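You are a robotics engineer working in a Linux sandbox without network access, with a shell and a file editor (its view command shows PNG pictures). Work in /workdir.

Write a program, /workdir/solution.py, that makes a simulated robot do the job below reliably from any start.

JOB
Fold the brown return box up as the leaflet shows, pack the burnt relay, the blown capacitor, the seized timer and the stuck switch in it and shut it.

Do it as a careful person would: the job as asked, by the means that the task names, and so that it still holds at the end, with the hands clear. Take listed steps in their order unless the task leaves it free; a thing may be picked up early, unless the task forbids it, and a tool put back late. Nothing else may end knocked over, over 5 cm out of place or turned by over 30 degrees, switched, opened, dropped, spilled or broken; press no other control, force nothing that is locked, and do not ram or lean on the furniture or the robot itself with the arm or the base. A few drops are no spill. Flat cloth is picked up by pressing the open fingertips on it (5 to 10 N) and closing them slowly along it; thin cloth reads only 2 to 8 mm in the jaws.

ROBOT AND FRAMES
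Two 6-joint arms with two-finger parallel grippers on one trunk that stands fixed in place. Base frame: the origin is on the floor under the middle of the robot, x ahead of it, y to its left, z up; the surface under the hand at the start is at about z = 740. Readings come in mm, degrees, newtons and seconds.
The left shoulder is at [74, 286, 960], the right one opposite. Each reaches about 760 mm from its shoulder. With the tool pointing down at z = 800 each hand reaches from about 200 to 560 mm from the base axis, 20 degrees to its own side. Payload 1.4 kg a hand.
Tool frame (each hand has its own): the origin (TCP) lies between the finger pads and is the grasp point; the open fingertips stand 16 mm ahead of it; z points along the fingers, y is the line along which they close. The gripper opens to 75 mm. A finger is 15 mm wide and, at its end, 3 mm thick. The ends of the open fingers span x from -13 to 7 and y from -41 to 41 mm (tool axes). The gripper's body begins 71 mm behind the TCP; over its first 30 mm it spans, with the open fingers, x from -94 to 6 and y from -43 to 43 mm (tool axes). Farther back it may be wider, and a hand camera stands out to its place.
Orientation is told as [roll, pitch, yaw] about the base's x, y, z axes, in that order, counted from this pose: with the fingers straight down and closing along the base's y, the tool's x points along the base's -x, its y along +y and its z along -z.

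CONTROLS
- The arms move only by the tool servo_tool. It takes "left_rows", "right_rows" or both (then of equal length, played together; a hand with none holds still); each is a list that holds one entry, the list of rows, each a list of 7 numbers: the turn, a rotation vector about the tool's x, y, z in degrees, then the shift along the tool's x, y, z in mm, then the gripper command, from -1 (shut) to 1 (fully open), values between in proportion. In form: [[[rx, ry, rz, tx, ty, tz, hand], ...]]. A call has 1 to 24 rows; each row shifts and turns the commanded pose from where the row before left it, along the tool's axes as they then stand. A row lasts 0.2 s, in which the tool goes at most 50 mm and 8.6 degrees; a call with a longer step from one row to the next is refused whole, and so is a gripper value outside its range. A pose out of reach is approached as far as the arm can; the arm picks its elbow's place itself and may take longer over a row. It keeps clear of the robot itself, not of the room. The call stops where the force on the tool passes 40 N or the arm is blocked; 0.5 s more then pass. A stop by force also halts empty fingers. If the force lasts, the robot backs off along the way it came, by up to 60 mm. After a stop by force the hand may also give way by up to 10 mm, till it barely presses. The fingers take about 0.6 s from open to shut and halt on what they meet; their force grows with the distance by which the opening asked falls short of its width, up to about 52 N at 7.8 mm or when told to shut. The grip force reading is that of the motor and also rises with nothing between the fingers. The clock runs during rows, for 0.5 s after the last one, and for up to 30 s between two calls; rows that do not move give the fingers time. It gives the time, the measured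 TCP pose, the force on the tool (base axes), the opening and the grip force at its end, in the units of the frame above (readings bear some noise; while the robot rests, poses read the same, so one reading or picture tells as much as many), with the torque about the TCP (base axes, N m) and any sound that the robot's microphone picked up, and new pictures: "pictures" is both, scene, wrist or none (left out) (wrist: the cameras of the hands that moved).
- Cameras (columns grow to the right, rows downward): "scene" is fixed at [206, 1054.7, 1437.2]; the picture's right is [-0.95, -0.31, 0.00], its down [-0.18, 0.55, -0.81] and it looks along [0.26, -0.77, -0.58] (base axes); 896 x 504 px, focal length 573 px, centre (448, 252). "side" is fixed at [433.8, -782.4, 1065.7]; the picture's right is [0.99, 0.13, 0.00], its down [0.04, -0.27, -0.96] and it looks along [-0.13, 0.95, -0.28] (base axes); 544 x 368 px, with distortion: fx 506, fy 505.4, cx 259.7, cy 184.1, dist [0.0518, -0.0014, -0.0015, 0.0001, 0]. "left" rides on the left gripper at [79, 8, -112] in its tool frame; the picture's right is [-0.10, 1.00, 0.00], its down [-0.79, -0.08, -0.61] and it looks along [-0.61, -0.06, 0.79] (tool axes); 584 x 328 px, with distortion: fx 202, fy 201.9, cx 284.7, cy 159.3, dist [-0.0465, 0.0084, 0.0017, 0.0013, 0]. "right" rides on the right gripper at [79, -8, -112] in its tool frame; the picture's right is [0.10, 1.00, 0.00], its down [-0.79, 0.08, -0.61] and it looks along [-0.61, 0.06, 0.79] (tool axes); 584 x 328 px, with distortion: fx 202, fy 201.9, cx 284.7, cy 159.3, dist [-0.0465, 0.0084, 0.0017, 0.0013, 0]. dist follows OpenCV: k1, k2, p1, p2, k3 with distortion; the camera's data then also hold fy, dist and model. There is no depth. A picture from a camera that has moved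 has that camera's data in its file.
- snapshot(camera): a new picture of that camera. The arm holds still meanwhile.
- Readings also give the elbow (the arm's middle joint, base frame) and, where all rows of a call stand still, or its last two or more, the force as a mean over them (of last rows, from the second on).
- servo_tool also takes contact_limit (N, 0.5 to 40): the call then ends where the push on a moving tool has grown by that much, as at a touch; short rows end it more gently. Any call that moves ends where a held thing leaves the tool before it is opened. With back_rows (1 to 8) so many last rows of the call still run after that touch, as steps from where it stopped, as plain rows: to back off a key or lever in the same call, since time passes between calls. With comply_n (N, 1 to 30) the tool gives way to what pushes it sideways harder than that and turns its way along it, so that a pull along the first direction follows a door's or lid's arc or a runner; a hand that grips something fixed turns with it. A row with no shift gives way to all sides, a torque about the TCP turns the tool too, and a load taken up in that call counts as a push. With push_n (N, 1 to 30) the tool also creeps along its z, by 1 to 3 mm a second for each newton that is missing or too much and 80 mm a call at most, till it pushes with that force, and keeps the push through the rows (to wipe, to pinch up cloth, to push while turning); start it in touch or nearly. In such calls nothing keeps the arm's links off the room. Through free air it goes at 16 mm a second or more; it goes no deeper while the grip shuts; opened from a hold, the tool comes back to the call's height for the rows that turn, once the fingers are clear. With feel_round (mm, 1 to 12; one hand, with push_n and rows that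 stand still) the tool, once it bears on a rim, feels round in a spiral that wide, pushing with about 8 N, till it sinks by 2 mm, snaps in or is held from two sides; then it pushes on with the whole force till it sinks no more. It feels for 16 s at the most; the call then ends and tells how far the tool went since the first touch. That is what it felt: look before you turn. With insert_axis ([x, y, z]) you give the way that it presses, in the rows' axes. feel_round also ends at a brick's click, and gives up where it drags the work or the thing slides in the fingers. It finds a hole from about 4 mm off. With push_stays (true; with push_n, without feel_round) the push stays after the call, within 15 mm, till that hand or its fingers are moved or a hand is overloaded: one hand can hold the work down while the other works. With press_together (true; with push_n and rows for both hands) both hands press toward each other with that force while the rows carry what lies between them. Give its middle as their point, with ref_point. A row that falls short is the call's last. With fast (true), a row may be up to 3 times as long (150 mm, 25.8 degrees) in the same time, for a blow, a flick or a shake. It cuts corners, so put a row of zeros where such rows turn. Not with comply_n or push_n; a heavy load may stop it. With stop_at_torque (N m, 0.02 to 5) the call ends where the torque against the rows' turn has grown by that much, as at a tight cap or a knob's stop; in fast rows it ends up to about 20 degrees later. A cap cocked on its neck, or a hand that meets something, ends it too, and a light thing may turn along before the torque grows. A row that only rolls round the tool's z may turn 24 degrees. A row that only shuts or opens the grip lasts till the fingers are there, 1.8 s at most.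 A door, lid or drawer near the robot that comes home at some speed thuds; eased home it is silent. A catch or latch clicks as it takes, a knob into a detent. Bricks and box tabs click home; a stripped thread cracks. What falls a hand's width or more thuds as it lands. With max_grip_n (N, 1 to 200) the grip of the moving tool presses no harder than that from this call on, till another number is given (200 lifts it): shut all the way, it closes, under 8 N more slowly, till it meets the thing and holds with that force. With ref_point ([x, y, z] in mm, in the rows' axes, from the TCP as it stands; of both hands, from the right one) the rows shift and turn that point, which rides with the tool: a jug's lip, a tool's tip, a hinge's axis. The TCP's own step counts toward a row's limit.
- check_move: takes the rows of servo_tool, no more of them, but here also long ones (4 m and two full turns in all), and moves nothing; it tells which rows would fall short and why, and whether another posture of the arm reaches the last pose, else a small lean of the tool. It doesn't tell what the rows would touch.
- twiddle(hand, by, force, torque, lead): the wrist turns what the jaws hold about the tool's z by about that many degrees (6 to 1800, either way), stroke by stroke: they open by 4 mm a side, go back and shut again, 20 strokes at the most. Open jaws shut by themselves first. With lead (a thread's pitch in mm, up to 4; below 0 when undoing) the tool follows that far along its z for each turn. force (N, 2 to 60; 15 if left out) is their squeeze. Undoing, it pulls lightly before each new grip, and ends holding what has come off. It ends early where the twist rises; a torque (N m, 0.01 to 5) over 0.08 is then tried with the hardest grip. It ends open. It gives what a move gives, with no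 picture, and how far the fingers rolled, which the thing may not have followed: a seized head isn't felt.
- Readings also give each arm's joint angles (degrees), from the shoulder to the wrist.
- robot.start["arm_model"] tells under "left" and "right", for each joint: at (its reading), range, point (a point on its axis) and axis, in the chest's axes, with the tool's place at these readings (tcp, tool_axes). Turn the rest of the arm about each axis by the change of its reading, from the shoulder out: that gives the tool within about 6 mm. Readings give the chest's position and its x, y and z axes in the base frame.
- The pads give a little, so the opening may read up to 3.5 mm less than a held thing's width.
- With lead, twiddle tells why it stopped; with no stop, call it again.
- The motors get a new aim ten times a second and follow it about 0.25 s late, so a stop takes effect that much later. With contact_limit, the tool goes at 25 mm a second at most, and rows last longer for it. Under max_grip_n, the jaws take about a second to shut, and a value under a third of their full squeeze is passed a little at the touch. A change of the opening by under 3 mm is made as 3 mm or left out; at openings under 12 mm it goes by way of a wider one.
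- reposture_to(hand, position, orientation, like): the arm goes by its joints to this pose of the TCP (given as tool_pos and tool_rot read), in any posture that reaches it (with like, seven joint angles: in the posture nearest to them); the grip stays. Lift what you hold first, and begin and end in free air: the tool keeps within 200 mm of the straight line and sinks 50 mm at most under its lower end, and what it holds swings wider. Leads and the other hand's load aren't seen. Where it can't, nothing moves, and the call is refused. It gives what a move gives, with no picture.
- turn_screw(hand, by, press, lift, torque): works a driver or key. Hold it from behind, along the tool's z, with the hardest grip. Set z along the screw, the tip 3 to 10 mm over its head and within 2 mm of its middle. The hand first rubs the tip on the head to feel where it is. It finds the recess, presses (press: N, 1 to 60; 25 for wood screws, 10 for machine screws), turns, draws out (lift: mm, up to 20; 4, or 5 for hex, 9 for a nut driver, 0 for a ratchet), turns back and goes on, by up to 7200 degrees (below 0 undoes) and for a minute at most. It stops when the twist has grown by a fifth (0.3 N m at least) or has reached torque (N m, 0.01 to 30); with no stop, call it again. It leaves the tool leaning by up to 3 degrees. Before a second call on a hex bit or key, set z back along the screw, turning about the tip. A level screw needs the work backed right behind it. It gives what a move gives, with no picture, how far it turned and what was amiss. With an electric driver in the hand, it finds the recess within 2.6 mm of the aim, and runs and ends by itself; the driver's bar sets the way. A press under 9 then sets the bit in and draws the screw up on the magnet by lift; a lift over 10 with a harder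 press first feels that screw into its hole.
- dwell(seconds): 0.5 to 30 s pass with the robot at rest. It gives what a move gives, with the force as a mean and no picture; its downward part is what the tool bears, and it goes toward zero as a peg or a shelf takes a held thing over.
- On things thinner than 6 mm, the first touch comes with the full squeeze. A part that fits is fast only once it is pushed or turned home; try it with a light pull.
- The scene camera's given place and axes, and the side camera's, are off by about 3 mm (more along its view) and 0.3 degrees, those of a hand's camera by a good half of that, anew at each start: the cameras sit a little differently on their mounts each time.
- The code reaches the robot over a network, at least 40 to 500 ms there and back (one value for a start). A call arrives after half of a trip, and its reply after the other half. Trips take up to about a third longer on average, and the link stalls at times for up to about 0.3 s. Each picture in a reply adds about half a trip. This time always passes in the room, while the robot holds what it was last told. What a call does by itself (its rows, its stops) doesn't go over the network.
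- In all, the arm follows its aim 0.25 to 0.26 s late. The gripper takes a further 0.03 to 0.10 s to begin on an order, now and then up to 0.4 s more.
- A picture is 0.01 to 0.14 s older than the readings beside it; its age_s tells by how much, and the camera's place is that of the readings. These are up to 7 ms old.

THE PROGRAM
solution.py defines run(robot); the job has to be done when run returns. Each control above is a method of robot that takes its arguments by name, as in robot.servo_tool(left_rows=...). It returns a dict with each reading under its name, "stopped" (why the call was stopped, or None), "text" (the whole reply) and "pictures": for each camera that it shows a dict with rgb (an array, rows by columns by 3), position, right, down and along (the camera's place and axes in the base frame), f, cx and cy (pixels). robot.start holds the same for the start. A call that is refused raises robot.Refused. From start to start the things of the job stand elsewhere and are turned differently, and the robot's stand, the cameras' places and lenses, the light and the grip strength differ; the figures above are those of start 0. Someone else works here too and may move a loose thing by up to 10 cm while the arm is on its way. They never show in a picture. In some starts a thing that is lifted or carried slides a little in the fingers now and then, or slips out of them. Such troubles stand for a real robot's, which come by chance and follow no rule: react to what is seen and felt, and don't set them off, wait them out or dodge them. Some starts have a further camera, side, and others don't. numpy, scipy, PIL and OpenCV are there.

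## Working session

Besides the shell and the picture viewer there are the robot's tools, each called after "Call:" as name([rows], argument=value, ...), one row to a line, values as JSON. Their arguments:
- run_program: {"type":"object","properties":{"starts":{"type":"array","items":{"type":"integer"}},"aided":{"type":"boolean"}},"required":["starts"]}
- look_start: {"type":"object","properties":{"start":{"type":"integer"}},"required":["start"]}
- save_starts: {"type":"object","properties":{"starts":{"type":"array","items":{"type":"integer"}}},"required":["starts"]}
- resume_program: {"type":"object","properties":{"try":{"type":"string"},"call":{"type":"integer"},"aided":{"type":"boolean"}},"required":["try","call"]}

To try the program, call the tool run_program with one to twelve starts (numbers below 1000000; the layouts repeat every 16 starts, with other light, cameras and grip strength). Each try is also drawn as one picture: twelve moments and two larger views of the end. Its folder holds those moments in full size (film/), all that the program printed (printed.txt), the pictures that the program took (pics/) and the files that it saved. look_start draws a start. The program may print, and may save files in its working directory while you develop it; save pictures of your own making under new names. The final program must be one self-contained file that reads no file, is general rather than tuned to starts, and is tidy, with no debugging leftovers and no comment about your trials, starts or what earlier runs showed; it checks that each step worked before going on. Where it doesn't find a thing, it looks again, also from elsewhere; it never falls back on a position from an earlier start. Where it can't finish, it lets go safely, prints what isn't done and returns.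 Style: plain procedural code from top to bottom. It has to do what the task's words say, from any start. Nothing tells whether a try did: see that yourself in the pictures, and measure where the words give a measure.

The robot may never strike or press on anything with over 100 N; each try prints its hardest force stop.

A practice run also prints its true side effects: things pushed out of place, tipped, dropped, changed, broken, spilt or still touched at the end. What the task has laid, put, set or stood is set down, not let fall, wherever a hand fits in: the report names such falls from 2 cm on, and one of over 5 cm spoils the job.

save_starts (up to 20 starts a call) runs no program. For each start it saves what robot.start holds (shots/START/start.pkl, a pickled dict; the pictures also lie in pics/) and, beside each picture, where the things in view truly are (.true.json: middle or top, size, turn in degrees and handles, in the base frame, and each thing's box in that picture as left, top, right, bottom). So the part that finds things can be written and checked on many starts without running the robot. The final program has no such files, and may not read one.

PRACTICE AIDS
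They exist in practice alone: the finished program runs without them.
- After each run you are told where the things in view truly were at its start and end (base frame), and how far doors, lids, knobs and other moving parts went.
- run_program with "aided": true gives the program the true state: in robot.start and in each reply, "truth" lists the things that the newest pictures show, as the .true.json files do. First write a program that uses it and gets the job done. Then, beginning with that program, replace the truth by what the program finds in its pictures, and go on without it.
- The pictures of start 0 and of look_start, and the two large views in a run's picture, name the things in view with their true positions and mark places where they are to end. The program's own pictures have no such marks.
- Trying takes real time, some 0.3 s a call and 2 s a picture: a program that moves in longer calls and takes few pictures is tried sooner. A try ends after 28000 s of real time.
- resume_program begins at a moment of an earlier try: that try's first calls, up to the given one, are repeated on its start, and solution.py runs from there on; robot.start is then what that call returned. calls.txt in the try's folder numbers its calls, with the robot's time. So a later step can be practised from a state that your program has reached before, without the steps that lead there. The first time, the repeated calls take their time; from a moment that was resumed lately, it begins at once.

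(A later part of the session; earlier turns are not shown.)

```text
truly, at the end (base frame, mm): brown return box middle [381.0, -186.0, 741.0], turned -6.0 degrees; burnt relay middle [334.0, -209.0, 753.0], turned 172.0 degrees; brown return box inside top [382.0, -184.0, 743.0], turned -6.0 degrees; blown capacitor middle [407.0, -218.0, 753.0], turned -8.0 degrees; seized timer middle [394.0, -157.0, 754.0], turned 165.0 degrees; stuck switch middle [329.0, -149.0, 753.0], turned 154.0 degrees; brown return box left front ear middle [311.0, -257.0, 765.0], turned to 89.6 degrees (shut 90.0, open 0.0); brown return box wall top middle [373.0, -264.0, 791.0], turned to 86.6 degrees (shut 90.0, open 0.0); brown return box front wall middle [372.0, -267.0, 766.0], turned to 89.4 degrees (shut 90.0, open 0.0); brown return box inner wall middle [373.0, -260.0, 767.0], turned to 92.5 degrees (shut 90.0, open 0.0); brown return box lid flap middle [374.0, -256.0, 764.0], turned to 84.8 degrees (shut 90.0, open 0.0); brown return box left side middle [291.0, -176.0, 766.0], turned to 91.5 degrees (shut 90.0, open 0.0); brown return box left lid wing middle [296.0, -172.0, 768.0], turned to 91.0 degrees (shut 90.0, open 0.0); brown return box right front ear middle [434.0, -271.0, 766.0], turned to 89.6 degrees (shut 90.0, open 0.0); brown return box lid middle [382.0, -179.0, 787.0], turned to 94.9 degrees (shut 90.0, open 0.0); brown return box left back ear middle [327.0, -101.0, 765.0], turned to 89.5 degrees (shut 90.0, open 0.0)
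truly, parts that move: brown return box left side turns from 90 (shut) to 0 (open) degrees: 0 at the start, 0 to 161.8 on the way, 91.5 at the end; brown return box left back ear turns from 90 (shut) to 0 (open) degrees: 0 at the start, -78.9 to 172 on the way, 89.5 at the end; brown return box left front ear turns from 90 (shut) to 0 (open) degrees: -0 at the start, -78.9 to 162.7 on the way, 89.6 at the end; brown return box back wall turns from 90 (shut) to 0 (open) degrees: -0 at the start, -1 to 90.5 on the way, 87.6 at the end; brown return box left lid wing turns from 90 (shut) to 0 (open) degrees: 0 at the start, 0 to 172 on the way, 91 at the end; brown return box front wall turns from 90 (shut) to 0 (open) degrees: -0 at the start, -1.7 to 90.9 on the way, 89.4 at the end; brown return box wall top turns from 90 (shut) to 0 (open) degrees: -0 at the start, -0.1 to 97.5 on the way, 86.6 at the end; brown return box lid turns from 90 (shut) to 0 (open) degrees: 0 at the start, -1.8 to 94.9 on the way, 94.9 at the end
fault shut
Trouble when trying to shut the lid: the lid does not stay shut.
The box is folded, packed and shut.
0:0/0s 1:0/334s 2:140/24s 3:151/20s 4:162/75s 5:207/109s 6:270/38s 7:287/33s 8:302/35s 9:317/36s 10:332/100s 11:381/16s 12:391/49s 13:419/56s 14:449/79s 15:492/21s 16:502/101s 17:555/106s  real 4057

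start 231: the program ran to its end; ended at 1463 s after 712 calls; force stops 0; side effects: none; picture: runs/075_start231/film.png
truly, at the start (base frame, mm): brown return box middle [387.0, 219.0, 741.0], turned -3.0 degrees; burnt relay middle [337.0, -135.0, 750.0], turned -179.0 degrees; brown return box inside top [387.0, 220.0, 743.0], turned -3.0 degrees; blown capacitor middle [487.0, -4.0, 750.0], turned 29.0 degrees; seized timer middle [271.0, 2.0, 751.0], turned 177.0 degrees; stuck switch middle [182.0, 100.0, 750.0], turned -120.0 degrees; brown return box left side middle [271.0, 225.0, 741.0], turned to 0.0 degrees (shut 90.0, open 0.0); brown return box front wall middle [380.0, 113.0, 741.0], turned to -0.0 degrees (shut 90.0, open 0.0); brown return box left front ear middle [265.0, 118.0, 741.0], turned to -0.0 degrees (shut 90.0, open 0.0); brown return box back wall middle [393.0, 325.0, 741.0], turned to -0.0 degrees (shut 90.0, open 0.0); brown return box left back ear middle [277.0, 331.0, 741.0], turned to 0.0 degrees (shut 90.0, open 0.0); brown return box inner wall middle [377.0, 57.0, 741.0], turned to 0.0 degrees (shut 90.0, open 0.0); brown return box wall top middle [379.0, 85.0, 741.0], turned to -0.0 degrees (shut 90.0, open 0.0); brown return box right side middle [503.0, 212.0, 741.0], turned to 0.0 degrees (shut 90.0, open 0.0); brown return box right front ear middle [496.0, 105.0, 741.0], turned to -0.0 degrees (shut 90.0, open 0.0); brown return box right back ear middle [508.0, 318.0, 741.0], turned to 0.0 degrees (shut 90.0, open 0.0)
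truly, at the end (base frame, mm): brown return box middle [386.0, -170.0, 741.0], turned 19.0 degrees; burnt relay middle [407.0, -127.0, 753.0], turned -159.0 degrees; brown return box inside top [386.0, -169.0, 743.0], turned 19.0 degrees; blown capacitor middle [351.0, -207.0, 753.0], turned 23.0 degrees; seized timer middle [335.0, -152.0, 754.0], turned 112.0 degrees; brown return box left front ear middle [353.0, -264.0, 765.0], turned to 89.6 degrees (shut 90.0, open 0.0); brown return box left side middle [300.0, -199.0, 766.0], turned to 91.0 degrees (shut 90.0, open 0.0); brown return box left lid wing middle [303.0, -193.0, 768.0], turned to 93.1 degrees (shut 90.0, open 0.0); brown return box wall top middle [411.0, -245.0, 790.0], turned to 93.4 degrees (shut 90.0, open 0.0); brown return box front wall middle [412.0, -248.0, 766.0], turned to 89.4 degrees (shut 90.0, open 0.0); brown return box inner wall middle [410.0, -241.0, 766.0], turned to 85.8 degrees (shut 90.0, open 0.0); brown return box lid flap middle [409.0, -237.0, 764.0], turned to 84.8 degrees (shut 90.0, open 0.0); brown return box lid middle [384.0, -164.0, 787.0], turned to 94.9 degrees (shut 90.0, open 0.0); brown return box left back ear middle [301.0, -116.0, 765.0], turned to 89.5 degrees (shut 90.0, open 0.0); brown return box right front ear middle [470.0, -225.0, 766.0], turned to 89.6 degrees (shut 90.0, open 0.0); brown return box back wall middle [360.0, -92.0, 766.0], turned to 87.6 degrees (shut 90.0, open 0.0)
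truly, parts that move: brown return box left side turns from 90 (shut) to 0 (open) degrees: 0 at the start, 0 to 160.5 on the way, 91 at the end; brown return box front wall turns from 90 (shut) to 0 (open) degrees: -0 at the start, -0 to 90.5 on the way, 89.4 at the end; brown return box left front ear turns from 90 (shut) to 0 (open) degrees: -0 at the start, -76.7 to 172 on the way, 89.6 at the end; brown return box back wall turns from 90 (shut) to 0 (open) degrees: -0 at the start, -0 to 90.6 on the way, 87.6 at the end; brown return box left back ear turns from 90 (shut) to 0 (open) degrees: 0 at the start, -76.7 to 167 on the way, 89.5 at the end; brown return box inner wall turns from 90 (shut) to 0 (open) degrees: 0 at the start, 0 to 110.7 on the way, 85.8 at the end; brown return box wall top turns from 90 (shut) to 0 (open) degrees: -0 at the start, -0 to 98.2 on the way, 93.4 at the end; brown return box right side turns from 90 (shut) to 0 (open) degrees: 0 at the start, -0.2 to 161.6 on the way, 90.3 at the end
fault flap
Trouble when trying to clear the table: only 4 of the parts were found.
Trouble when trying to bend the left side: the left side did not bend.
The box is folded, packed and shut.
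0:0/0s 1:0/644s 2:292/53s 3:317/19s 4:328/50s 5:357/54s 6:386/35s 7:401/35s 8:416/46s 9:436/34s 10:451/99s 11:500/14s 12:509/47s 13:535/51s 14:564/46s 15:588/21s 16:598/94s 17:652/108s  real 4521

start 238: the program ran to its end; ended at 980 s after 468 calls; force stops 0; side effects: none; picture: runs/075_start238/film.png
truly, at the start (base frame, mm): brown return box middle [396.0, 243.0, 741.0], turned -81.0 degrees; burnt relay middle [622.0, 31.0, 750.0], turned 99.0 degrees; brown return box inside top [398.0, 243.0, 743.0], turned -81.0 degrees; blown capacitor middle [410.0, 16.0, 750.0], turned -32.0 degrees; seized timer middle [524.0, 38.0, 751.0], turned 2.0 degrees; stuck switch middle [453.0, -51.0, 750.0], turned 3.0 degrees; brown return box front wall middle [292.0, 226.0, 741.0], turned to -0.0 degrees (shut 90.0, open 0.0); brown return box wall top middle [264.0, 221.0, 741.0], turned to -0.0 degrees (shut 90.0, open 0.0); brown return box right side middle [415.0, 128.0, 741.0], turned to 0.0 degrees (shut 90.0, open 0.0); brown return box left side middle [378.0, 358.0, 741.0], turned to 0.0 degrees (shut 90.0, open 0.0); brown return box inner wall middle [237.0, 217.0, 741.0], turned to 0.0 degrees (shut 90.0, open 0.0); brown return box back wall middle [501.0, 260.0, 741.0], turned to -0.0 degrees (shut 90.0, open 0.0); brown return box right front ear middle [309.0, 111.0, 741.0], turned to -0.0 degrees (shut 90.0, open 0.0); brown return box left front ear middle [272.0, 340.0, 741.0], turned to -0.0 degrees (shut 90.0, open 0.0); brown return box right back ear middle [520.0, 146.0, 741.0], turned to 0.0 degrees (shut 90.0, open 0.0); brown return box left back ear middle [482.0, 375.0, 741.0], turned to 0.0 degrees (shut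 90.0, open 0.0)
truly, at the end (base frame, mm): brown return box middle [384.0, -169.0, 741.0], turned 1.0 degrees; burnt relay middle [416.0, -201.0, 753.0], turned 0.0 degrees; brown return box inside top [384.0, -168.0, 743.0], turned 1.0 degrees; blown capacitor middle [345.0, -137.0, 753.0], turned 2.0 degrees; seized timer middle [344.0, -202.0, 754.0], turned 1.0 degrees; stuck switch middle [427.0, -142.0, 753.0], turned 1.0 degrees; brown return box left front ear middle [323.0, -249.0, 766.0], turned to 89.6 degrees (shut 90.0, open 0.0); brown return box wall top middle [385.0, -248.0, 791.0], turned to 87.6 degrees (shut 90.0, open 0.0); brown return box front wall middle [385.0, -251.0, 766.0], turned to 89.4 degrees (shut 90.0, open 0.0); brown return box inner wall middle [385.0, -244.0, 767.0], turned to 91.6 degrees (shut 90.0, open 0.0); brown return box lid flap middle [385.0, -239.0, 764.0], turned to 84.8 degrees (shut 90.0, open 0.0); brown return box left side middle [293.0, -171.0, 766.0], turned to 90.5 degrees (shut 90.0, open 0.0); brown return box left lid wing middle [298.0, -166.0, 768.0], turned to 93.1 degrees (shut 90.0, open 0.0); brown return box right front ear middle [447.0, -247.0, 766.0], turned to 89.6 degrees (shut 90.0, open 0.0); brown return box lid middle [384.0, -162.0, 787.0], turned to 94.9 degrees (shut 90.0, open 0.0); brown return box left back ear middle [319.0, -92.0, 766.0], turned to 89.5 degrees (shut 90.0, open 0.0)
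truly, parts that move: brown return box front wall turns from 90 (shut) to 0 (open) degrees: -0 at the start, -0 to 90.6 on the way, 89.4 at the end; brown return box wall top turns from 90 (shut) to 0 (open) degrees: -0 at the start, -0 to 98.1 on the way, 87.6 at the end; brown return box right side turns from 90 (shut) to 0 (open) degrees: 0 at the start, 0 to 161.5 on the way, 89.9 at the end; brown return box left side turns from 90 (shut) to 0 (open) degrees: 0 at the start, 0 to 161.7 on the way, 90.5 at the end; brown return box inner wall turns from 90 (shut) to 0 (open) degrees: 0 at the start, 0 to 110.6 on the way, 91.6 at the end; brown return box back wall turns from 90 (shut) to 0 (open) degrees: -0 at the start, -0 to 90.5 on the way, 87.6 at the end; brown return box right front ear turns from 90 (shut) to 0 (open) degrees: -0 at the start, -78.9 to 172 on the way, 89.6 at the end; brown return box left front ear turns from 90 (shut) to 0 (open) degrees: -0 at the start, -78.9 to 172 on the way, 89.6 at the end
fault shut
Trouble when trying to shut the lid: the lid does not stay shut.
The box is folded, packed and shut.
0:0/0s 1:0/179s 2:78/22s 3:89/20s 4:100/80s 5:143/54s 6:172/39s 7:189/34s 8:204/34s 9:219/35s 10:234/102s 11:283/16s 12:292/49s 13:319/49s 14:345/47s 15:369/22s 16:379/95s 17:432/92s  real 3420

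start 225: the program ran to its end; ended at 283 s after 111 calls; force stops 0; side effects: none; picture: runs/075_start225/film.png
truly, at the start (base frame, mm): brown return box middle [501.0, 103.0, 741.0], turned 3.0 degrees; burnt relay middle [472.0, -161.0, 750.0], turned 86.0 degrees; brown return box inside top [501.0, 104.0, 743.0], turned 3.0 degrees; blown capacitor middle [412.0, -331.0, 750.0], turned -109.0 degrees; seized timer middle [698.0, -195.0, 751.0], turned 71.0 degrees; stuck switch middle [430.0, -251.0, 750.0], turned 54.0 degrees; brown return box left side middle [385.0, 97.0, 741.0], turned to 0.0 degrees (shut 90.0, open 0.0); brown return box left back ear middle [381.0, 203.0, 741.0], turned to 0.0 degrees (shut 90.0, open 0.0); brown return box left front ear middle [390.0, -10.0, 741.0], turned to -0.0 degrees (shut 90.0, open 0.0); brown return box back wall middle [496.0, 209.0, 741.0], turned to -0.0 degrees (shut 90.0, open 0.0); brown return box front wall middle [506.0, -3.0, 741.0], turned to -0.0 degrees (shut 90.0, open 0.0); brown return box left lid wing middle [386.0, 308.0, 741.0], turned to 0.0 degrees (shut 90.0, open 0.0); brown return box wall top middle [507.0, -31.0, 741.0], turned to -0.0 degrees (shut 90.0, open 0.0); brown return box inner wall middle [509.0, -59.0, 741.0], turned to 0.0 degrees (shut 90.0, open 0.0); brown return box lid middle [492.0, 310.0, 741.0], turned to 0.0 degrees (shut 90.0, open 0.0); brown return box right side middle [617.0, 108.0, 741.0], turned to 0.0 degrees (shut 90.0, open 0.0)
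truly, at the end (base frame, mm): brown return box middle [365.0, 34.0, 742.0], turned -41.0 degrees; burnt relay middle [619.0, -334.0, 750.0], turned 1.0 degrees; brown return box inside top [366.0, 36.0, 743.0], turned -41.0 degrees; blown capacitor middle [548.0, -265.0, 750.0], turned 1.0 degrees; seized timer middle [619.0, -262.0, 751.0], turned 90.0 degrees; stuck switch middle [552.0, -333.0, 750.0], turned 1.0 degrees; brown return box left lid wing middle [424.0, 262.0, 742.0], turned to 0.0 degrees (shut 90.0, open 0.0); brown return box left back ear middle [348.0, 190.0, 742.0], turned to 0.0 degrees (shut 90.0, open 0.0); brown return box left side middle [278.0, 111.0, 742.0], turned to 0.0 degrees (shut 90.0, open 0.0); brown return box inner wall middle [259.0, -87.0, 742.0], turned to 0.0 degrees (shut 90.0, open 0.0); brown return box right front ear middle [381.0, -123.0, 742.0], turned to 0.0 degrees (shut 90.0, open 0.0); brown return box wall top middle [277.0, -67.0, 741.0], turned to 0.0 degrees (shut 90.0, open 0.0); brown return box lid middle [502.0, 190.0, 742.0], turned to 0.0 degrees (shut 90.0, open 0.0); brown return box back wall middle [435.0, 114.0, 742.0], turned to -0.0 degrees (shut 90.0, open 0.0); brown return box lid flap middle [566.0, 262.0, 742.0], turned to -0.0 degrees (shut 90.0, open 0.0); brown return box front wall middle [295.0, -46.0, 742.0], turned to -0.0 degrees (shut 90.0, open 0.0)
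truly, parts that move: brown return box left side turns from 90 (shut) to 0 (open) degrees: 0 at the start, 0 to 0 on the way, 0 at the end; brown return box left back ear turns from 90 (shut) to 0 (open) degrees: 0 at the start, 0 to 0 on the way, 0 at the end; brown return box left front ear turns from 90 (shut) to 0 (open) degrees: -0 at the start, -0 to -0 on the way, -0 at the end; brown return box back wall turns from 90 (shut) to 0 (open) degrees: -0 at the start, -0 to -0 on the way, -0 at the end; brown return box front wall turns from 90 (shut) to 0 (open) degrees: -0 at the start, -0 to -0 on the way, -0 at the end; brown return box left lid wing turns from 90 (shut) to 0 (open) degrees: 0 at the start, 0 to 0 on the way, 0 at the end; brown return box wall top turns from 90 (shut) to 0 (open) degrees: -0 at the start, -0 to -0 on the way, 0 at the end; brown return box inner wall turns from 90 (shut) to 0 (open) degrees: 0 at the start, 0 to 0 on the way, 0 at the end
fault pack
Trouble when trying to clear the table: the right hand cannot reach its work.
Trouble when trying to clear the table: the right hand cannot reach its work.
Trouble when trying to clear the table: the right hand cannot reach its work.
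Trouble when trying to clear the table: the right hand cannot reach its work.
Not done: clear the table, bend the left side, bend the right side, raise the left side, raise the right side,
0:0/0s 1:0/265s FAILED  real 955

start 240: the program ran to its end; ended at 958 s after 448 calls; force stops 0; side effects: none; picture: runs/075_start240/film.png
truly, at the start (base frame, mm): brown return box middle [341.0, 112.0, 741.0], turned -86.0 degrees; burnt relay middle [310.0, -73.0, 750.0], turned 96.0 degrees; brown return box inside top [342.0, 112.0, 743.0], turned -86.0 degrees; blown capacitor middle [442.0, -248.0, 750.0], turned -79.0 degrees; seized timer middle [530.0, -114.0, 751.0], turned 115.0 degrees; stuck switch middle [207.0, -96.0, 750.0], turned -111.0 degrees; brown return box front wall middle [235.0, 105.0, 741.0], turned to -0.0 degrees (shut 90.0, open 0.0); brown return box right side middle [348.0, -4.0, 741.0], turned to 0.0 degrees (shut 90.0, open 0.0); brown return box wall top middle [207.0, 104.0, 741.0], turned to -0.0 degrees (shut 90.0, open 0.0); brown return box right front ear middle [241.0, -11.0, 741.0], turned to -0.0 degrees (shut 90.0, open 0.0); brown return box inner wall middle [179.0, 102.0, 741.0], turned to 0.0 degrees (shut 90.0, open 0.0); brown return box back wall middle [447.0, 119.0, 741.0], turned to -0.0 degrees (shut 90.0, open 0.0); brown return box left side middle [333.0, 228.0, 741.0], turned to 0.0 degrees (shut 90.0, open 0.0); brown return box right back ear middle [454.0, 3.0, 741.0], turned to 0.0 degrees (shut 90.0, open 0.0); brown return box left front ear middle [226.0, 221.0, 741.0], turned to -0.0 degrees (shut 90.0, open 0.0); brown return box left back ear middle [439.0, 234.0, 741.0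], turned to 0.0 degrees (shut 90.0, open 0.0)
truly, at the end (base frame, mm): brown return box middle [398.0, -185.0, 741.0], turned 3.0 degrees; burnt relay middle [351.0, -158.0, 753.0], turned 6.0 degrees; brown return box inside top [397.0, -183.0, 743.0], turned 3.0 degrees; blown capacitor middle [438.0, -210.0, 753.0], turned 5.0 degrees; seized timer middle [432.0, -149.0, 754.0], turned 3.0 degrees; stuck switch middle [352.0, -219.0, 753.0], turned -174.0 degrees; brown return box left front ear middle [339.0, -266.0, 766.0], turned to 89.6 degrees (shut 90.0, open 0.0); brown return box wall top middle [402.0, -263.0, 790.0], turned to 91.3 degrees (shut 90.0, open 0.0); brown return box front wall middle [402.0, -266.0, 766.0], turned to 89.4 degrees (shut 90.0, open 0.0); brown return box inner wall middle [401.0, -259.0, 766.0], turned to 87.9 degrees (shut 90.0, open 0.0); brown return box left side middle [306.0, -190.0, 766.0], turned to 89.5 degrees (shut 90.0, open 0.0); brown return box lid flap middle [401.0, -256.0, 764.0], turned to 87.6 degrees (shut 90.0, open 0.0); brown return box left lid wing middle [312.0, -186.0, 768.0], turned to 94.5 degrees (shut 90.0, open 0.0); brown return box lid middle [397.0, -180.0, 787.0], turned to 92.6 degrees (shut 90.0, open 0.0); brown return box right front ear middle [463.0, -260.0, 765.0], turned to 89.6 degrees (shut 90.0, open 0.0); brown return box left back ear middle [329.0, -110.0, 766.0], turned to 89.6 degrees (shut 90.0, open 0.0)
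truly, parts that move: brown return box front wall turns from 90 (shut) to 0 (open) degrees: -0 at the start, -0 to 90.7 on the way, 89.4 at the end; brown return box right side turns from 90 (shut) to 0 (open) degrees: 0 at the start, 0 to 161.6 on the way, 91.5 at the end; brown return box wall top turns from 90 (shut) to 0 (open) degrees: -0 at the start, -0.1 to 98.4 on the way, 91.3 at the end; brown return box right front ear turns from 90 (shut) to 0 (open) degrees: -0 at the start, -78.9 to 171.6 on the way, 89.6 at the end; brown return box inner wall turns from 90 (shut) to 0 (open) degrees: 0 at the start, 0 to 108.7 on the way, 87.9 at the end; brown return box back wall turns from 90 (shut) to 0 (open) degrees: -0 at the start, -0 to 90.6 on the way, 89.9 at the end; brown return box left side turns from 90 (shut) to 0 (open) degrees: 0 at the start, 0 to 162 on the way, 89.5 at the end; brown return box right back ear turns from 90 (shut) to 0 (open) degrees: 0 at the start, -78.9 to 172 on the way, 90.8 at the end
fault none
The box is folded, packed and shut.
0:0/0s 1:0/190s 2:87/23s 3:98/26s 4:113/30s 5:129/57s 6:158/38s 7:173/37s 8:188/37s 9:203/37s 10:218/107s 11:268/15s 12:277/51s 13:303/53s 14:329/51s 15:353/25s 16:363/102s 17:417/68s  real 3253

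start 249: the program ran to its end; ended at 868 s after 336 calls; force stops 0; side effects: none; picture: runs/075_start249/film.png
truly, at the start (base frame, mm): brown return box middle [347.0, 311.0, 741.0], turned -97.0 degrees; burnt relay middle [203.0, 123.0, 750.0], turned 79.0 degrees; brown return box inside top [349.0, 311.0, 743.0], turned -97.0 degrees; blown capacitor middle [440.0, -155.0, 750.0], turned -32.0 degrees; seized timer middle [348.0, 54.0, 751.0], turned 68.0 degrees; stuck switch middle [312.0, -46.0, 750.0], turned 175.0 degrees; brown return box front wall middle [242.0, 325.0, 741.0], turned to -0.0 degrees (shut 90.0, open 0.0); brown return box wall top middle [214.0, 329.0, 741.0], turned to -0.0 degrees (shut 90.0, open 0.0); brown return box right front ear middle [225.0, 210.0, 741.0], turned to -0.0 degrees (shut 90.0, open 0.0); brown return box inner wall middle [187.0, 332.0, 741.0], turned to 0.0 degrees (shut 90.0, open 0.0); brown return box right side middle [332.0, 196.0, 741.0], turned to 0.0 degrees (shut 90.0, open 0.0); brown return box left front ear middle [256.0, 440.0, 741.0], turned to -0.0 degrees (shut 90.0, open 0.0); brown return box left side middle [362.0, 426.0, 741.0], turned to 0.0 degrees (shut 90.0, open 0.0); brown return box back wall middle [452.0, 297.0, 741.0], turned to -0.0 degrees (shut 90.0, open 0.0); brown return box right back ear middle [437.0, 182.0, 741.0], turned to 0.0 degrees (shut 90.0, open 0.0); brown return box left back ear middle [467.0, 412.0, 741.0], turned to 0.0 degrees (shut 90.0, open 0.0)
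truly, at the end (base frame, mm): brown return box middle [391.0, -13.0, 742.0], turned -88.0 degrees; burnt relay middle [547.0, -258.0, 750.0], turned -2.0 degrees; brown return box inside top [392.0, -13.0, 743.0], turned -88.0 degrees; blown capacitor middle [554.0, -332.0, 750.0], turned -2.0 degrees; seized timer middle [620.0, -257.0, 751.0], turned -5.0 degrees; stuck switch middle [622.0, -331.0, 750.0], turned 88.0 degrees; brown return box right front ear middle [287.0, -132.0, 742.0], turned to 0.3 degrees (shut 90.0, open 0.0); brown return box left front ear middle [279.0, 100.0, 742.0], turned to 0.1 degrees (shut 90.0, open 0.0); brown return box right side middle [394.0, -129.0, 742.0], turned to 1.1 degrees (shut 90.0, open 0.0); brown return box left side middle [387.0, 104.0, 741.0], turned to -0.0 degrees (shut 90.0, open 0.0)
truly, parts that move: brown return box front wall turns from 90 (shut) to 0 (open) degrees: -0 at the start, -0 to 0.4 on the way, 0.4 at the end; brown return box wall top turns from 90 (shut) to 0 (open) degrees: -0 at the start, -0.1 to -0 on the way, -0.1 at the end; brown return box right front ear turns from 90 (shut) to 0 (open) degrees: -0 at the start, -0 to 0.3 on the way, 0.3 at the end; brown return box inner wall turns from 90 (shut) to 0 (open) degrees: 0 at the start, 0 to 0 on the way, -0 at the end; brown return box right side turns from 90 (shut) to 0 (open) degrees: 0 at the start, 0 to 1.2 on the way, 1.1 at the end; brown return box left front ear turns from 90 (shut) to 0 (open) degrees: -0 at the start, -0 to 0.1 on the way, 0.1 at the end; brown return box left side turns from 90 (shut) to 0 (open) degrees: 0 at the start, 0 to 0 on the way, -0 at the end; brown return box back wall turns from 90 (shut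) to 0 (open) degrees: -0 at the start, -0 to -0 on the way, -0 at the end
fault flap
Trouble when trying to clear the table: only 3 of the parts were found.
Trouble when trying to bend the left side: the left side did not bend.
Trouble when trying to bend the left side: the left side did not bend.
Trouble when trying to bend the left side: the left side did not bend.
Trouble when trying to bend the left side: the left side did not bend.
Not done: bend the left side, bend the right side, raise the left side, raise the right side, fold in the righ
0:0/0s 1:0/534s 2:213/322s FAILED  real 2583

start 250: the program ran to its end; ended at 1098 s after 483 calls; force stops 0; side effects: none; picture: runs/075_start250/film.png
truly, at the start (base frame, mm): brown return box middle [404.0, 145.0, 741.0], turned -76.0 degrees; burnt relay middle [551.0, -207.0, 750.0], turned -131.0 degrees; brown return box inside top [405.0, 145.0, 743.0], turned -76.0 degrees; blown capacitor middle [293.0, -161.0, 750.0], turned 160.0 degrees; seized timer middle [460.0, -104.0, 751.0], turned -51.0 degrees; stuck switch middle [608.0, -135.0, 750.0], turned 171.0 degrees; brown return box front wall middle [300.0, 119.0, 741.0], turned to -0.0 degrees (shut 90.0, open 0.0); brown return box wall top middle [273.0, 113.0, 741.0], turned to -0.0 degrees (shut 90.0, open 0.0); brown return box inner wall middle [247.0, 106.0, 741.0], turned to -0.0 degrees (shut 90.0, open 0.0); brown return box left front ear middle [272.0, 232.0, 741.0], turned to -0.0 degrees (shut 90.0, open 0.0); brown return box right front ear middle [327.0, 6.0, 741.0], turned to -0.0 degrees (shut 90.0, open 0.0); brown return box left side middle [376.0, 257.0, 741.0], turned to 0.0 degrees (shut 90.0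, open 0.0); brown return box right side middle [431.0, 32.0, 741.0], turned to 0.0 degrees (shut 90.0, open 0.0); brown return box back wall middle [507.0, 170.0, 741.0], turned to -0.0 degrees (shut 90.0, open 0.0); brown return box left back ear middle [479.0, 282.0, 741.0], turned to 0.0 degrees (shut 90.0, open 0.0); brown return box right back ear middle [534.0, 57.0, 741.0], turned to 0.0 degrees (shut 90.0, open 0.0)
truly, at the end (base frame, mm): brown return box middle [385.0, -189.0, 741.0], turned 12.0 degrees; burnt relay middle [422.0, -206.0, 753.0], turned -168.0 degrees; brown return box inside top [385.0, -187.0, 743.0], turned 12.0 degrees; blown capacitor middle [335.0, -227.0, 753.0], turned 103.0 degrees; seized timer middle [399.0, -153.0, 754.0], turned 13.0 degrees; stuck switch middle [331.0, -167.0, 753.0], turned -168.0 degrees; brown return box left front ear middle [341.0, -278.0, 765.0], turned to 89.6 degrees (shut 90.0, open 0.0); brown return box wall top middle [402.0, -266.0, 791.0], turned to 88.5 degrees (shut 90.0, open 0.0); brown return box left side middle [297.0, -208.0, 766.0], turned to 91.5 degrees (shut 90.0, open 0.0); brown return box left lid wing middle [300.0, -202.0, 768.0], turned to 93.5 degrees (shut 90.0, open 0.0); brown return box front wall middle [402.0, -269.0, 766.0], turned to 89.4 degrees (shut 90.0, open 0.0); brown return box inner wall middle [401.0, -262.0, 767.0], turned to 90.7 degrees (shut 90.0, open 0.0); brown return box lid flap middle [400.0, -257.0, 764.0], turned to 84.8 degrees (shut 90.0, open 0.0); brown return box lid middle [384.0, -182.0, 787.0], turned to 94.9 degrees (shut 90.0, open 0.0); brown return box right front ear middle [462.0, -253.0, 765.0], turned to 89.6 degrees (shut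 90.0, open 0.0); brown return box left back ear middle [307.0, -125.0, 765.0], turned to 89.5 degrees (shut 90.0, open 0.0)
truly, parts that move: brown return box front wall turns from 90 (shut) to 0 (open) degrees: -0 at the start, -3.8 to 90.7 on the way, 89.4 at the end; brown return box wall top turns from 90 (shut) to 0 (open) degrees: -0 at the start, -0.1 to 98.5 on the way, 88.5 at the end; brown return box inner wall turns from 90 (shut) to 0 (open) degrees: -0 at the start, -0 to 111.3 on the way, 90.7 at the end; brown return box left front ear turns from 90 (shut) to 0 (open) degrees: -0 at the start, -78.9 to 166.6 on the way, 89.6 at the end; brown return box right front ear turns from 90 (shut) to 0 (open) degrees: -0 at the start, -77.4 to 150.1 on the way, 89.6 at the end; brown return box left side turns from 90 (shut) to 0 (open) degrees: 0 at the start, 0 to 161.9 on the way, 91.5 at the end; brown return box right side turns from 90 (shut) to 0 (open) degrees: 0 at the start, 0 to 160.8 on the way, 91.5 at the end; brown return box back wall turns from 90 (shut) to 0 (open) degrees: -0 at the start, -0 to 90.5 on the way, 87.6 at the end
fault flap
The box is folded, packed and shut.
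0:0/0s 1:0/154s 2:65/36s 3:81/24s 4:92/30s 5:107/60s 6:136/43s 7:153/38s 8:168/41s 9:184/40s 10:199/113s 11:248/17s 12:257/61s 13:285/58s 14:311/59s 15:336/26s 16:346/180s 17:436/107s  real 3681

start 251: the program ran to its end; ended at 1108 s after 499 calls; force stops 0; side effects: none; picture: runs/075_start251/film.png
truly, at the start (base frame, mm): brown return box middle [338.0, 290.0, 741.0], turned -108.0 degrees; burnt relay middle [219.0, 42.0, 750.0], turned 171.0 degrees; brown return box inside top [339.0, 290.0, 743.0], turned -108.0 degrees; blown capacitor middle [472.0, -237.0, 750.0], turned 168.0 degrees; seized timer middle [278.0, -219.0, 751.0], turned -40.0 degrees; stuck switch middle [384.0, 47.0, 750.0], turned -3.0 degrees; brown return box right side middle [302.0, 180.0, 741.0], turned to 0.0 degrees (shut 90.0, open 0.0); brown return box back wall middle [439.0, 258.0, 741.0], turned to -0.0 degrees (shut 90.0, open 0.0); brown return box right back ear middle [403.0, 148.0, 741.0], turned to 0.0 degrees (shut 90.0, open 0.0); brown return box front wall middle [237.0, 323.0, 741.0], turned to -0.0 degrees (shut 90.0, open 0.0); brown return box right front ear middle [200.0, 213.0, 741.0], turned to -0.0 degrees (shut 90.0, open 0.0); brown return box left side middle [373.0, 401.0, 741.0], turned to 0.0 degrees (shut 90.0, open 0.0); brown return box wall top middle [210.0, 331.0, 741.0], turned to -0.0 degrees (shut 90.0, open 0.0); brown return box left back ear middle [474.0, 368.0, 741.0], turned to 0.0 degrees (shut 90.0, open 0.0); brown return box lid middle [535.0, 227.0, 741.0], turned to 0.0 degrees (shut 90.0, open 0.0); brown return box right lid wing middle [506.0, 125.0, 741.0], turned to 0.0 degrees (shut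 90.0, open 0.0)
truly, at the end (base frame, mm): brown return box middle [381.0, -194.0, 741.0], turned -1.0 degrees; burnt relay middle [422.0, -160.0, 753.0], turned 180.0 degrees; brown return box inside top [381.0, -193.0, 743.0], turned -1.0 degrees; blown capacitor middle [418.0, -221.0, 753.0], turned -92.0 degrees; seized timer middle [338.0, -220.0, 754.0], turned -3.0 degrees; stuck switch middle [347.0, -157.0, 753.0], turned -1.0 degrees; brown return box left front ear middle [318.0, -272.0, 765.0], turned to 89.6 degrees (shut 90.0, open 0.0); brown return box wall top middle [379.0, -273.0, 791.0], turned to 86.3 degrees (shut 90.0, open 0.0); brown return box front wall middle [379.0, -276.0, 766.0], turned to 89.4 degrees (shut 90.0, open 0.0); brown return box inner wall middle [379.0, -269.0, 767.0], turned to 92.9 degrees (shut 90.0, open 0.0); brown return box lid flap middle [379.0, -266.0, 764.0], turned to 87.7 degrees (shut 90.0, open 0.0); brown return box left side middle [290.0, -193.0, 766.0], turned to 91.5 degrees (shut 90.0, open 0.0); brown return box left lid wing middle [295.0, -190.0, 768.0], turned to 94.4 degrees (shut 90.0, open 0.0); brown return box lid middle [381.0, -189.0, 787.0], turned to 92.5 degrees (shut 90.0, open 0.0); brown return box left back ear middle [319.0, -115.0, 765.0], turned to 89.6 degrees (shut 90.0, open 0.0); brown return box right lid wing middle [466.0, -193.0, 768.0], turned to 94.7 degrees (shut 90.0, open 0.0)
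truly, parts that move: brown return box right side turns from 90 (shut) to 0 (open) degrees: 0 at the start, 0 to 161.5 on the way, 89 at the end; brown return box back wall turns from 90 (shut) to 0 (open) degrees: -0 at the start, -0 to 90.5 on the way, 89.9 at the end; brown return box right back ear turns from 90 (shut) to 0 (open) degrees: 0 at the start, -78.9 to 172 on the way, 89.6 at the end; brown return box front wall turns from 90 (shut) to 0 (open) degrees: -0 at the start, -0 to 90.6 on the way, 89.4 at the end; brown return box right front ear turns from 90 (shut) to 0 (open) degrees: -0 at the start, -78.9 to 172 on the way, 89.6 at the end; brown return box left side turns from 90 (shut) to 0 (open) degrees: 0 at the start, 0 to 161.5 on the way, 91.5 at the end; brown return box wall top turns from 90 (shut) to 0 (open) degrees: -0 at the start, -0.1 to 98.3 on the way, 86.3 at the end; brown return box left back ear turns from 90 (shut) to 0 (open) degrees: 0 at the start, -78.9 to 172 on the way, 89.6 at the end
fault flap
The box is folded, packed and shut.
0:0/0s 1:0/208s 2:83/26s 3:94/22s 4:105/87s 5:149/57s 6:178/38s 7:193/35s 8:208/38s 9:223/36s 10:238/108s 11:288/17s 12:298/53s 13:326/55s 14:353/55s 15:378/26s 16:388/109s 17:441/120s  real 3775

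start 253: the program ran to its end; ended at 1460 s after 677 calls; force stops 0; side effects: none; picture: runs/075_start253/film.png
truly, at the start (base frame, mm): brown return box middle [308.0, 142.0, 741.0], turned -97.0 degrees; burnt relay middle [357.0, -78.0, 750.0], turned -112.0 degrees; brown return box inside top [310.0, 142.0, 743.0], turned -97.0 degrees; blown capacitor middle [322.0, -308.0, 750.0], turned 19.0 degrees; seized timer middle [426.0, -158.0, 751.0], turned 77.0 degrees; stuck switch middle [455.0, -299.0, 750.0], turned 106.0 degrees; brown return box right side middle [293.0, 27.0, 741.0], turned to 0.0 degrees (shut 90.0, open 0.0); brown return box back wall middle [413.0, 129.0, 741.0], turned to -0.0 degrees (shut 90.0, open 0.0); brown return box right back ear middle [398.0, 14.0, 741.0], turned to 0.0 degrees (shut 90.0, open 0.0); brown return box front wall middle [203.0, 156.0, 741.0], turned to -0.0 degrees (shut 90.0, open 0.0); brown return box left side middle [323.0, 258.0, 741.0], turned to 0.0 degrees (shut 90.0, open 0.0); brown return box right front ear middle [187.0, 41.0, 741.0], turned to -0.0 degrees (shut 90.0, open 0.0); brown return box wall top middle [175.0, 159.0, 741.0], turned to -0.0 degrees (shut 90.0, open 0.0); brown return box left back ear middle [428.0, 244.0, 741.0], turned to 0.0 degrees (shut 90.0, open 0.0); brown return box inner wall middle [148.0, 163.0, 741.0], turned to -0.0 degrees (shut 90.0, open 0.0); brown return box left front ear middle [216.0, 271.0, 741.0], turned to -0.0 degrees (shut 90.0, open 0.0)
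truly, at the end (base frame, mm): brown return box middle [388.0, -167.0, 741.0], turned -7.0 degrees; burnt relay middle [346.0, -143.0, 753.0], turned -173.0 degrees; brown return box inside top [388.0, -166.0, 743.0], turned -7.0 degrees; blown capacitor middle [421.0, -205.0, 753.0], turned 0.0 degrees; seized timer middle [431.0, -138.0, 754.0], turned -9.0 degrees; stuck switch middle [342.0, -192.0, 753.0], turned 170.0 degrees; brown return box left front ear middle [318.0, -238.0, 765.0], turned to 89.6 degrees (shut 90.0, open 0.0); brown return box wall top middle [379.0, -245.0, 791.0], turned to 87.4 degrees (shut 90.0, open 0.0); brown return box front wall middle [378.0, -249.0, 766.0], turned to 89.4 degrees (shut 90.0, open 0.0); brown return box inner wall middle [379.0, -242.0, 767.0], turned to 91.8 degrees (shut 90.0, open 0.0); brown return box lid flap middle [380.0, -237.0, 770.0], turned to 87.0 degrees (shut 90.0, open 0.0); brown return box left side middle [298.0, -157.0, 766.0], turned to 91.5 degrees (shut 90.0, open 0.0); brown return box left lid wing middle [303.0, -153.0, 772.0], turned to 91.3 degrees (shut 90.0, open 0.0); brown return box right front ear middle [441.0, -253.0, 766.0], turned to 89.6 degrees (shut 90.0, open 0.0); brown return box lid middle [389.0, -160.0, 790.0], turned to 92.6 degrees (shut 90.0, open 0.0); leaflet middle [582.0, 498.0, 873.0], turned -90.0 degrees
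truly, parts that move: brown return box right side turns from 90 (shut) to 0 (open) degrees: 0 at the start, 0 to 161.3 on the way, 89.2 at the end; brown return box back wall turns from 90 (shut) to 0 (open) degrees: -0 at the start, -0.1 to 90.6 on the way, 87.4 at the end; brown return box right back ear turns from 90 (shut) to 0 (open) degrees: 0 at the start, -78.9 to 172 on the way, 89.6 at the end; brown return box front wall turns from 90 (shut) to 0 (open) degrees: -0 at the start, -0.3 to 90.6 on the way, 89.4 at the end; brown return box left side turns from 90 (shut) to 0 (open) degrees: 0 at the start, 0 to 161.5 on the way, 91.5 at the end; brown return box right front ear turns from 90 (shut) to 0 (open) degrees: -0 at the start, -78.9 to 172 on the way, 89.6 at the end; brown return box wall top turns from 90 (shut) to 0 (open) degrees: -0 at the start, -0.1 to 98 on the way, 87.4 at the end; brown return box left back ear turns from 90 (shut) to 0 (open) degrees: 0 at the start, -78.5 to 172 on the way, 89.5 at the end
fault flap
Trouble when trying to shut the lid: the finger slides off the flap.
Trouble when trying to shut the lid: the lid would not lean over.
Trouble when trying to shut the lid: the lid would not lean over.
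Trouble when trying to shut the lid: the lid does not stay shut.
Not done: shut the lid.
0:0/0s 1:0/180s 2:80/33s 3:96/20s 4:107/55s 5:136/55s 6:165/37s 7:180/34s 8:195/34s 9:210/36s 10:225/103s 11:275/17s 12:285/80s 13:330/55s 14:357/81s 15:398/24s 16:408/98s 17:460/506s FAILED  real 5249

start 255: the program ran to its end; ended at 1047 s after 519 calls; force stops 0; side effects: none; picture: runs/075_start255/film.png
truly, at the start (base frame, mm): brown return box middle [451.0, 243.0, 741.0], turned -77.0 degrees; burnt relay middle [502.0, -34.0, 750.0], turned 93.0 degrees; brown return box inside top [453.0, 244.0, 743.0], turned -77.0 degrees; blown capacitor middle [693.0, 48.0, 750.0], turned 150.0 degrees; seized timer middle [594.0, -156.0, 751.0], turned -165.0 degrees; stuck switch middle [411.0, -137.0, 750.0], turned -16.0 degrees; brown return box wall top middle [320.0, 214.0, 741.0], turned to -0.0 degrees (shut 90.0, open 0.0); brown return box front wall middle [348.0, 220.0, 741.0], turned to -0.0 degrees (shut 90.0, open 0.0); brown return box inner wall middle [294.0, 208.0, 741.0], turned to -0.0 degrees (shut 90.0, open 0.0); brown return box left front ear middle [321.0, 333.0, 741.0], turned to -0.0 degrees (shut 90.0, open 0.0); brown return box right front ear middle [372.0, 107.0, 741.0], turned to -0.0 degrees (shut 90.0, open 0.0); brown return box left side middle [426.0, 357.0, 741.0], turned to 0.0 degrees (shut 90.0, open 0.0); brown return box right side middle [477.0, 130.0, 741.0], turned to 0.0 degrees (shut 90.0, open 0.0); brown return box back wall middle [555.0, 267.0, 741.0], turned to -0.0 degrees (shut 90.0, open 0.0); brown return box left back ear middle [529.0, 380.0, 741.0], turned to 0.0 degrees (shut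 90.0, open 0.0); brown return box right back ear middle [580.0, 154.0, 741.0], turned to 0.0 degrees (shut 90.0, open 0.0)
truly, at the end (base frame, mm): brown return box middle [382.0, -185.0, 741.0], turned 8.0 degrees; burnt relay middle [409.0, -147.0, 753.0], turned 7.0 degrees; brown return box inside top [382.0, -184.0, 743.0], turned 8.0 degrees; blown capacitor middle [349.0, -218.0, 753.0], turned 7.0 degrees; seized timer middle [426.0, -200.0, 754.0], turned -82.0 degrees; brown return box left front ear middle [331.0, -271.0, 766.0], turned to 89.6 degrees (shut 90.0, open 0.0); brown return box wall top middle [392.0, -263.0, 791.0], turned to 89.8 degrees (shut 90.0, open 0.0); brown return box left side middle [291.0, -197.0, 766.0], turned to 90.3 degrees (shut 90.0, open 0.0); brown return box front wall middle [393.0, -266.0, 766.0], turned to 89.4 degrees (shut 90.0, open 0.0); brown return box inner wall middle [392.0, -259.0, 766.0], turned to 89.4 degrees (shut 90.0, open 0.0); brown return box left lid wing middle [296.0, -192.0, 768.0], turned to 93.6 degrees (shut 90.0, open 0.0); brown return box lid flap middle [391.0, -255.0, 764.0], turned to 84.8 degrees (shut 90.0, open 0.0); brown return box lid middle [381.0, -178.0, 787.0], turned to 94.9 degrees (shut 90.0, open 0.0); brown return box right front ear middle [454.0, -255.0, 766.0], turned to 89.6 degrees (shut 90.0, open 0.0); brown return box left back ear middle [308.0, -116.0, 766.0], turned to 89.5 degrees (shut 90.0, open 0.0); brown return box back wall middle [371.0, -103.0, 766.0], turned to 87.6 degrees (shut 90.0, open 0.0)
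truly, parts that move: brown return box wall top turns from 90 (shut) to 0 (open) degrees: -0 at the start, -0 to 98.4 on the way, 89.8 at the end; brown return box front wall turns from 90 (shut) to 0 (open) degrees: -0 at the start, -0.3 to 90.8 on the way, 89.4 at the end; brown return box inner wall turns from 90 (shut) to 0 (open) degrees: -0 at the start, -0 to 110.4 on the way, 89.4 at the end; brown return box left front ear turns from 90 (shut) to 0 (open) degrees: -0 at the start, -78.9 to 172 on the way, 89.6 at the end; brown return box right front ear turns from 90 (shut) to 0 (open) degrees: -0 at the start, -78.9 to 172 on the way, 89.6 at the end; brown return box left side turns from 90 (shut) to 0 (open) degrees: 0 at the start, 0 to 161.7 on the way, 90.3 at the end; brown return box right side turns from 90 (shut) to 0 (open) degrees: 0 at the start, 0 to 161.6 on the way, 90.6 at the end; brown return box back wall turns from 90 (shut) to 0 (open) degrees: -0 at the start, -0 to 90.5 on the way, 87.6 at the end
fault flap
The box is folded, packed and shut.
0:0/0s 1:0/235s 2:104/22s 3:115/20s 4:126/73s 5:169/53s 6:198/40s 7:215/35s 8:230/34s 9:245/35s 10:260/100s 11:311/15s 12:321/50s 13:349/48s 14:375/47s 15:399/22s 16:409/102s 17:461/106s  real 3605
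```

```bash
cd /workdir && grep -n "#####" runs/075_start225/log.txt | head; sed -n '/PUSH/,$p' runs/075_start225/log.txt | cut -c1-200 | grep -v "push_blank>move\|>go r" | head -60
```

```text
1:##### fault pack
147:##### Trouble when trying to clear the table: the right hand cannot reach its work.
154:##### Trouble when trying to clear the table: the right hand cannot reach its work.
160:##### Trouble when trying to clear the table: the right hand cannot reach its work.
166:##### Trouble when trying to clear the table: the right hand cannot reach its work.
167:##### Not done: clear the table, bend the left side, bend the right side, raise the left side, raise the right side, fold in the right front ear, fold in the left front ear, fold in the right back ear, fold in the left back ear, fold the front wall, bend the back wall, fold the right wing, fold the left wing, fold the flap, raise the back wall, pack the parts, shut the lid.
168:##### 0:0/0s 1:0/265s FAILED  real 955
        PUSH [  0.    0.    0.    0.  -68.8 -50.    0.   85. ] -> [442.8  43.3  92.9] cpu 1.0
47     push_blank>look left TRUE  box(501,103,741,93 t0)
        FIT  box(500,96,746,93) err(-1,-3,1) off(-9,-1,0) good 0.97 of 80  cpu 0.1
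48 391/108 clear_table>push_blank r7 L(3,0,0) e(3,1,16) F(-4,2,6) o0 
49 409/111 clear_table>push_blank r11 L(-96,-72,1) e(15,-1,10) F(4,-2,3) o0 
50 415/113 clear_table>push_blank r5 L(-92,-66,87) e(-4,0,-4) F(-2,2,0) o0 
51     clear_table>push_blank scene TRUE  box(460,70,742,89 t0)
        LOCATE scene True  box(468,64,741,89) err(-0,-0,-0) off(0,0,0)
        PUSH [   0.  -184.     0.     1.   -12.    29.7   -5.    45. ] -> [443.3  93.8  84.4] cpu 1.1
54     push_blank>look right TRUE  box(460,70,742,89 t0)
        FIT  box(460,72,740,89) err(-0,0,-0) off(-8,8,0) good 0.87 of 81  cpu 0.9
55 453/128 clear_table>push_blank r7 R(2,-213,1) e(1,1,9) F(-2,-1,3) o0 
56 463/130 clear_table>push_blank r9 R(-28,-147,2) e(14,-10,9) F(-0,-2,3) o0 
57 468/132 clear_table>push_blank r5 R(-26,-154,87) e(-2,2,-5) F(-1,-0,-2) o0 
58     clear_table>push_blank scene TRUE  box(453,111,741,86 t0)
        LOCATE scene True  box(461,104,741,86) err(-0,-0,0) off(0,0,0)
        PUSH [  0.  205.    0.    0.  -32.4 -23.5   0.   40. ] -> [418.6  91.   86.1] cpu 1.1
61     push_blank>look left TRUE  box(453,111,741,86 t0)
        FIT  box(453,112,742,86) err(2,-3,1) off(-9,3,0) good 0.91 of 77  cpu 0.7
62 507/145 clear_table>push_blank r7 L(4,205,-1) e(4,0,11) F(2,-0,4) o0 
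63 519/147 clear_table>push_blank r7 L(-51,170,-0) e(13,5,7) F(5,1,1) o0 
64 525/149 clear_table>push_blank r5 L(-44,173,85) e(-2,-2,-4) F(-1,-0,-1) o0 
65     clear_table>push_blank scene TRUE  box(432,94,742,90 t0)
        LOCATE scene True  box(440,88,740,91) err(-0,-0,-0) off(0,0,0)
        PUSH [ -45.   324.     0.    -1.    41.8 -103.4  -10.3  130. ] -> [453.3 -13.9  80.4] cpu 1.3
67     push_blank>look left TRUE  box(432,94,742,90 t0)
        FIT  box(431,103,741,90) err(3,-2,1) off(-9,3,0) good 0.95 of 62  cpu 0.1
68 550/157 clear_table>push_blank r7 L(-42,356,-2) e(3,1,8) F(-3,-1,5) o0 
69 565/161 clear_table>push_blank r16 L(32,220,-2) e(-11,15,6) F(-2,3,4) o0 
70 571/163 clear_table>push_blank r5 L(26,226,83) e(-1,-3,-5) F(0,-0,-1) o0 
71     clear_table>push_blank scene TRUE  box(443,-4,742,84 t0)
        LOCATE scene True  box(452,-17,740,84) err(-0,-0,0) off(0,0,0)
        PUSH [ 140.  -105.    -1.     0.   -66.     0.   -18.8  130. ] -> [359.4   8.5  65.7] cpu 1.2
74     push_blank>look right TRUE  box(443,-4,742,84 t0)
        FIT  box(442,-2,740,85) err(0,-0,-1) off(-9,11,0) good 0.93 of 54  cpu 0.1
75 617/178 clear_table>push_blank r7 R(175,-103,3) e(2,0,13) F(-3,-2,5) o0 
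76 636/182 clear_table>push_blank r17 R(11,-127,1) e(25,9,7) F(3,1,2) o0 
77 640/184 clear_table>push_blank r5 R(21,-126,86) e(1,-0,-5) F(-2,-1,-1) o0 
78     clear_table>push_blank scene TRUE  box(358,25,742,61 t0)
        LOCATE scene True  box(368,17,741,61) err(-0,-0,0) off(0,0,0)
        PUSH [50.  0.  0.  0. 85.  0.  0. 85.] -> [433.4 -12.1  61.5] cpu 1.2
80     push_blank>look right TRUE  box(358,25,742,61 t0)
        FIT  box(357,28,742,61) err(1,1,-1) off(-9,11,0) good 0.93 of 73  cpu 0.1
81 675/196 clear_table>push_blank r7 R(49,3,4) e(3,2,15) F(0,-0,5) o0 
82 696/200 clear_table>push_blank r14 R(179,-1,4) e(-2,5,9) F(-2,-2,3) o0 
83 702/201 clear_table>push_blank r5 R(170,-1,91) e(2,0,-4) F(2,1,-1) o0 
84     clear_table>push_blank scene TRUE  box(400,-1,742,64 t0)
        LOCATE scene True  box(410,-9,741,65) err(-0,-0,0) off(0,0,0)
        PUSH [ 45.  324.    0.   -1.    9.3 -23.1  -5.8  45. ] -> [391.9 -19.   58.9] cpu 1.1
87     push_blank>look left TRUE  box(400,-1,742,64 t0)
        FIT  box(406,-2,741,64) err(-0,-2,1) off(-6,5,0) good 0.98 of 41  cpu 0.1
88 752/221 clear_table>push_blank r7 L(46,356,5) e(2,2,15) F(-4,-1,5) o0 
89 762/223 clear_table>push_blank r9 L(77,281,5) e(0,11,14) F(-5,-1,3) o0 
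90 766/225 clear_table>push_blank r5 L(72,288,90) e(0,-2,-5) F(-4,-1,-2) o0 
91     clear_table>push_blank scene TRUE  box(379,-32,742,60 t0)
        LOCATE scene True  box(389,-39,740,61) err(-0,-0,0) off(0,0,0)
        PUSH [ 0.   0.   0.   0.  26.8 29.7  0.  40. ] -> [420.9 -21.4  60.5] cpu 1.1
94     push_blank>look right TRUE  box(379,-32,742,60 t0)
        FIT  box(378,-27,742,60) err(0,1,-1) off(-10,12,0) good 0.94 of 76  cpu 0.2
95 815/243 clear_table>push_blank r7 R(-0,3,2) e(3,2,14) F(-1,-3,5) o0 
```

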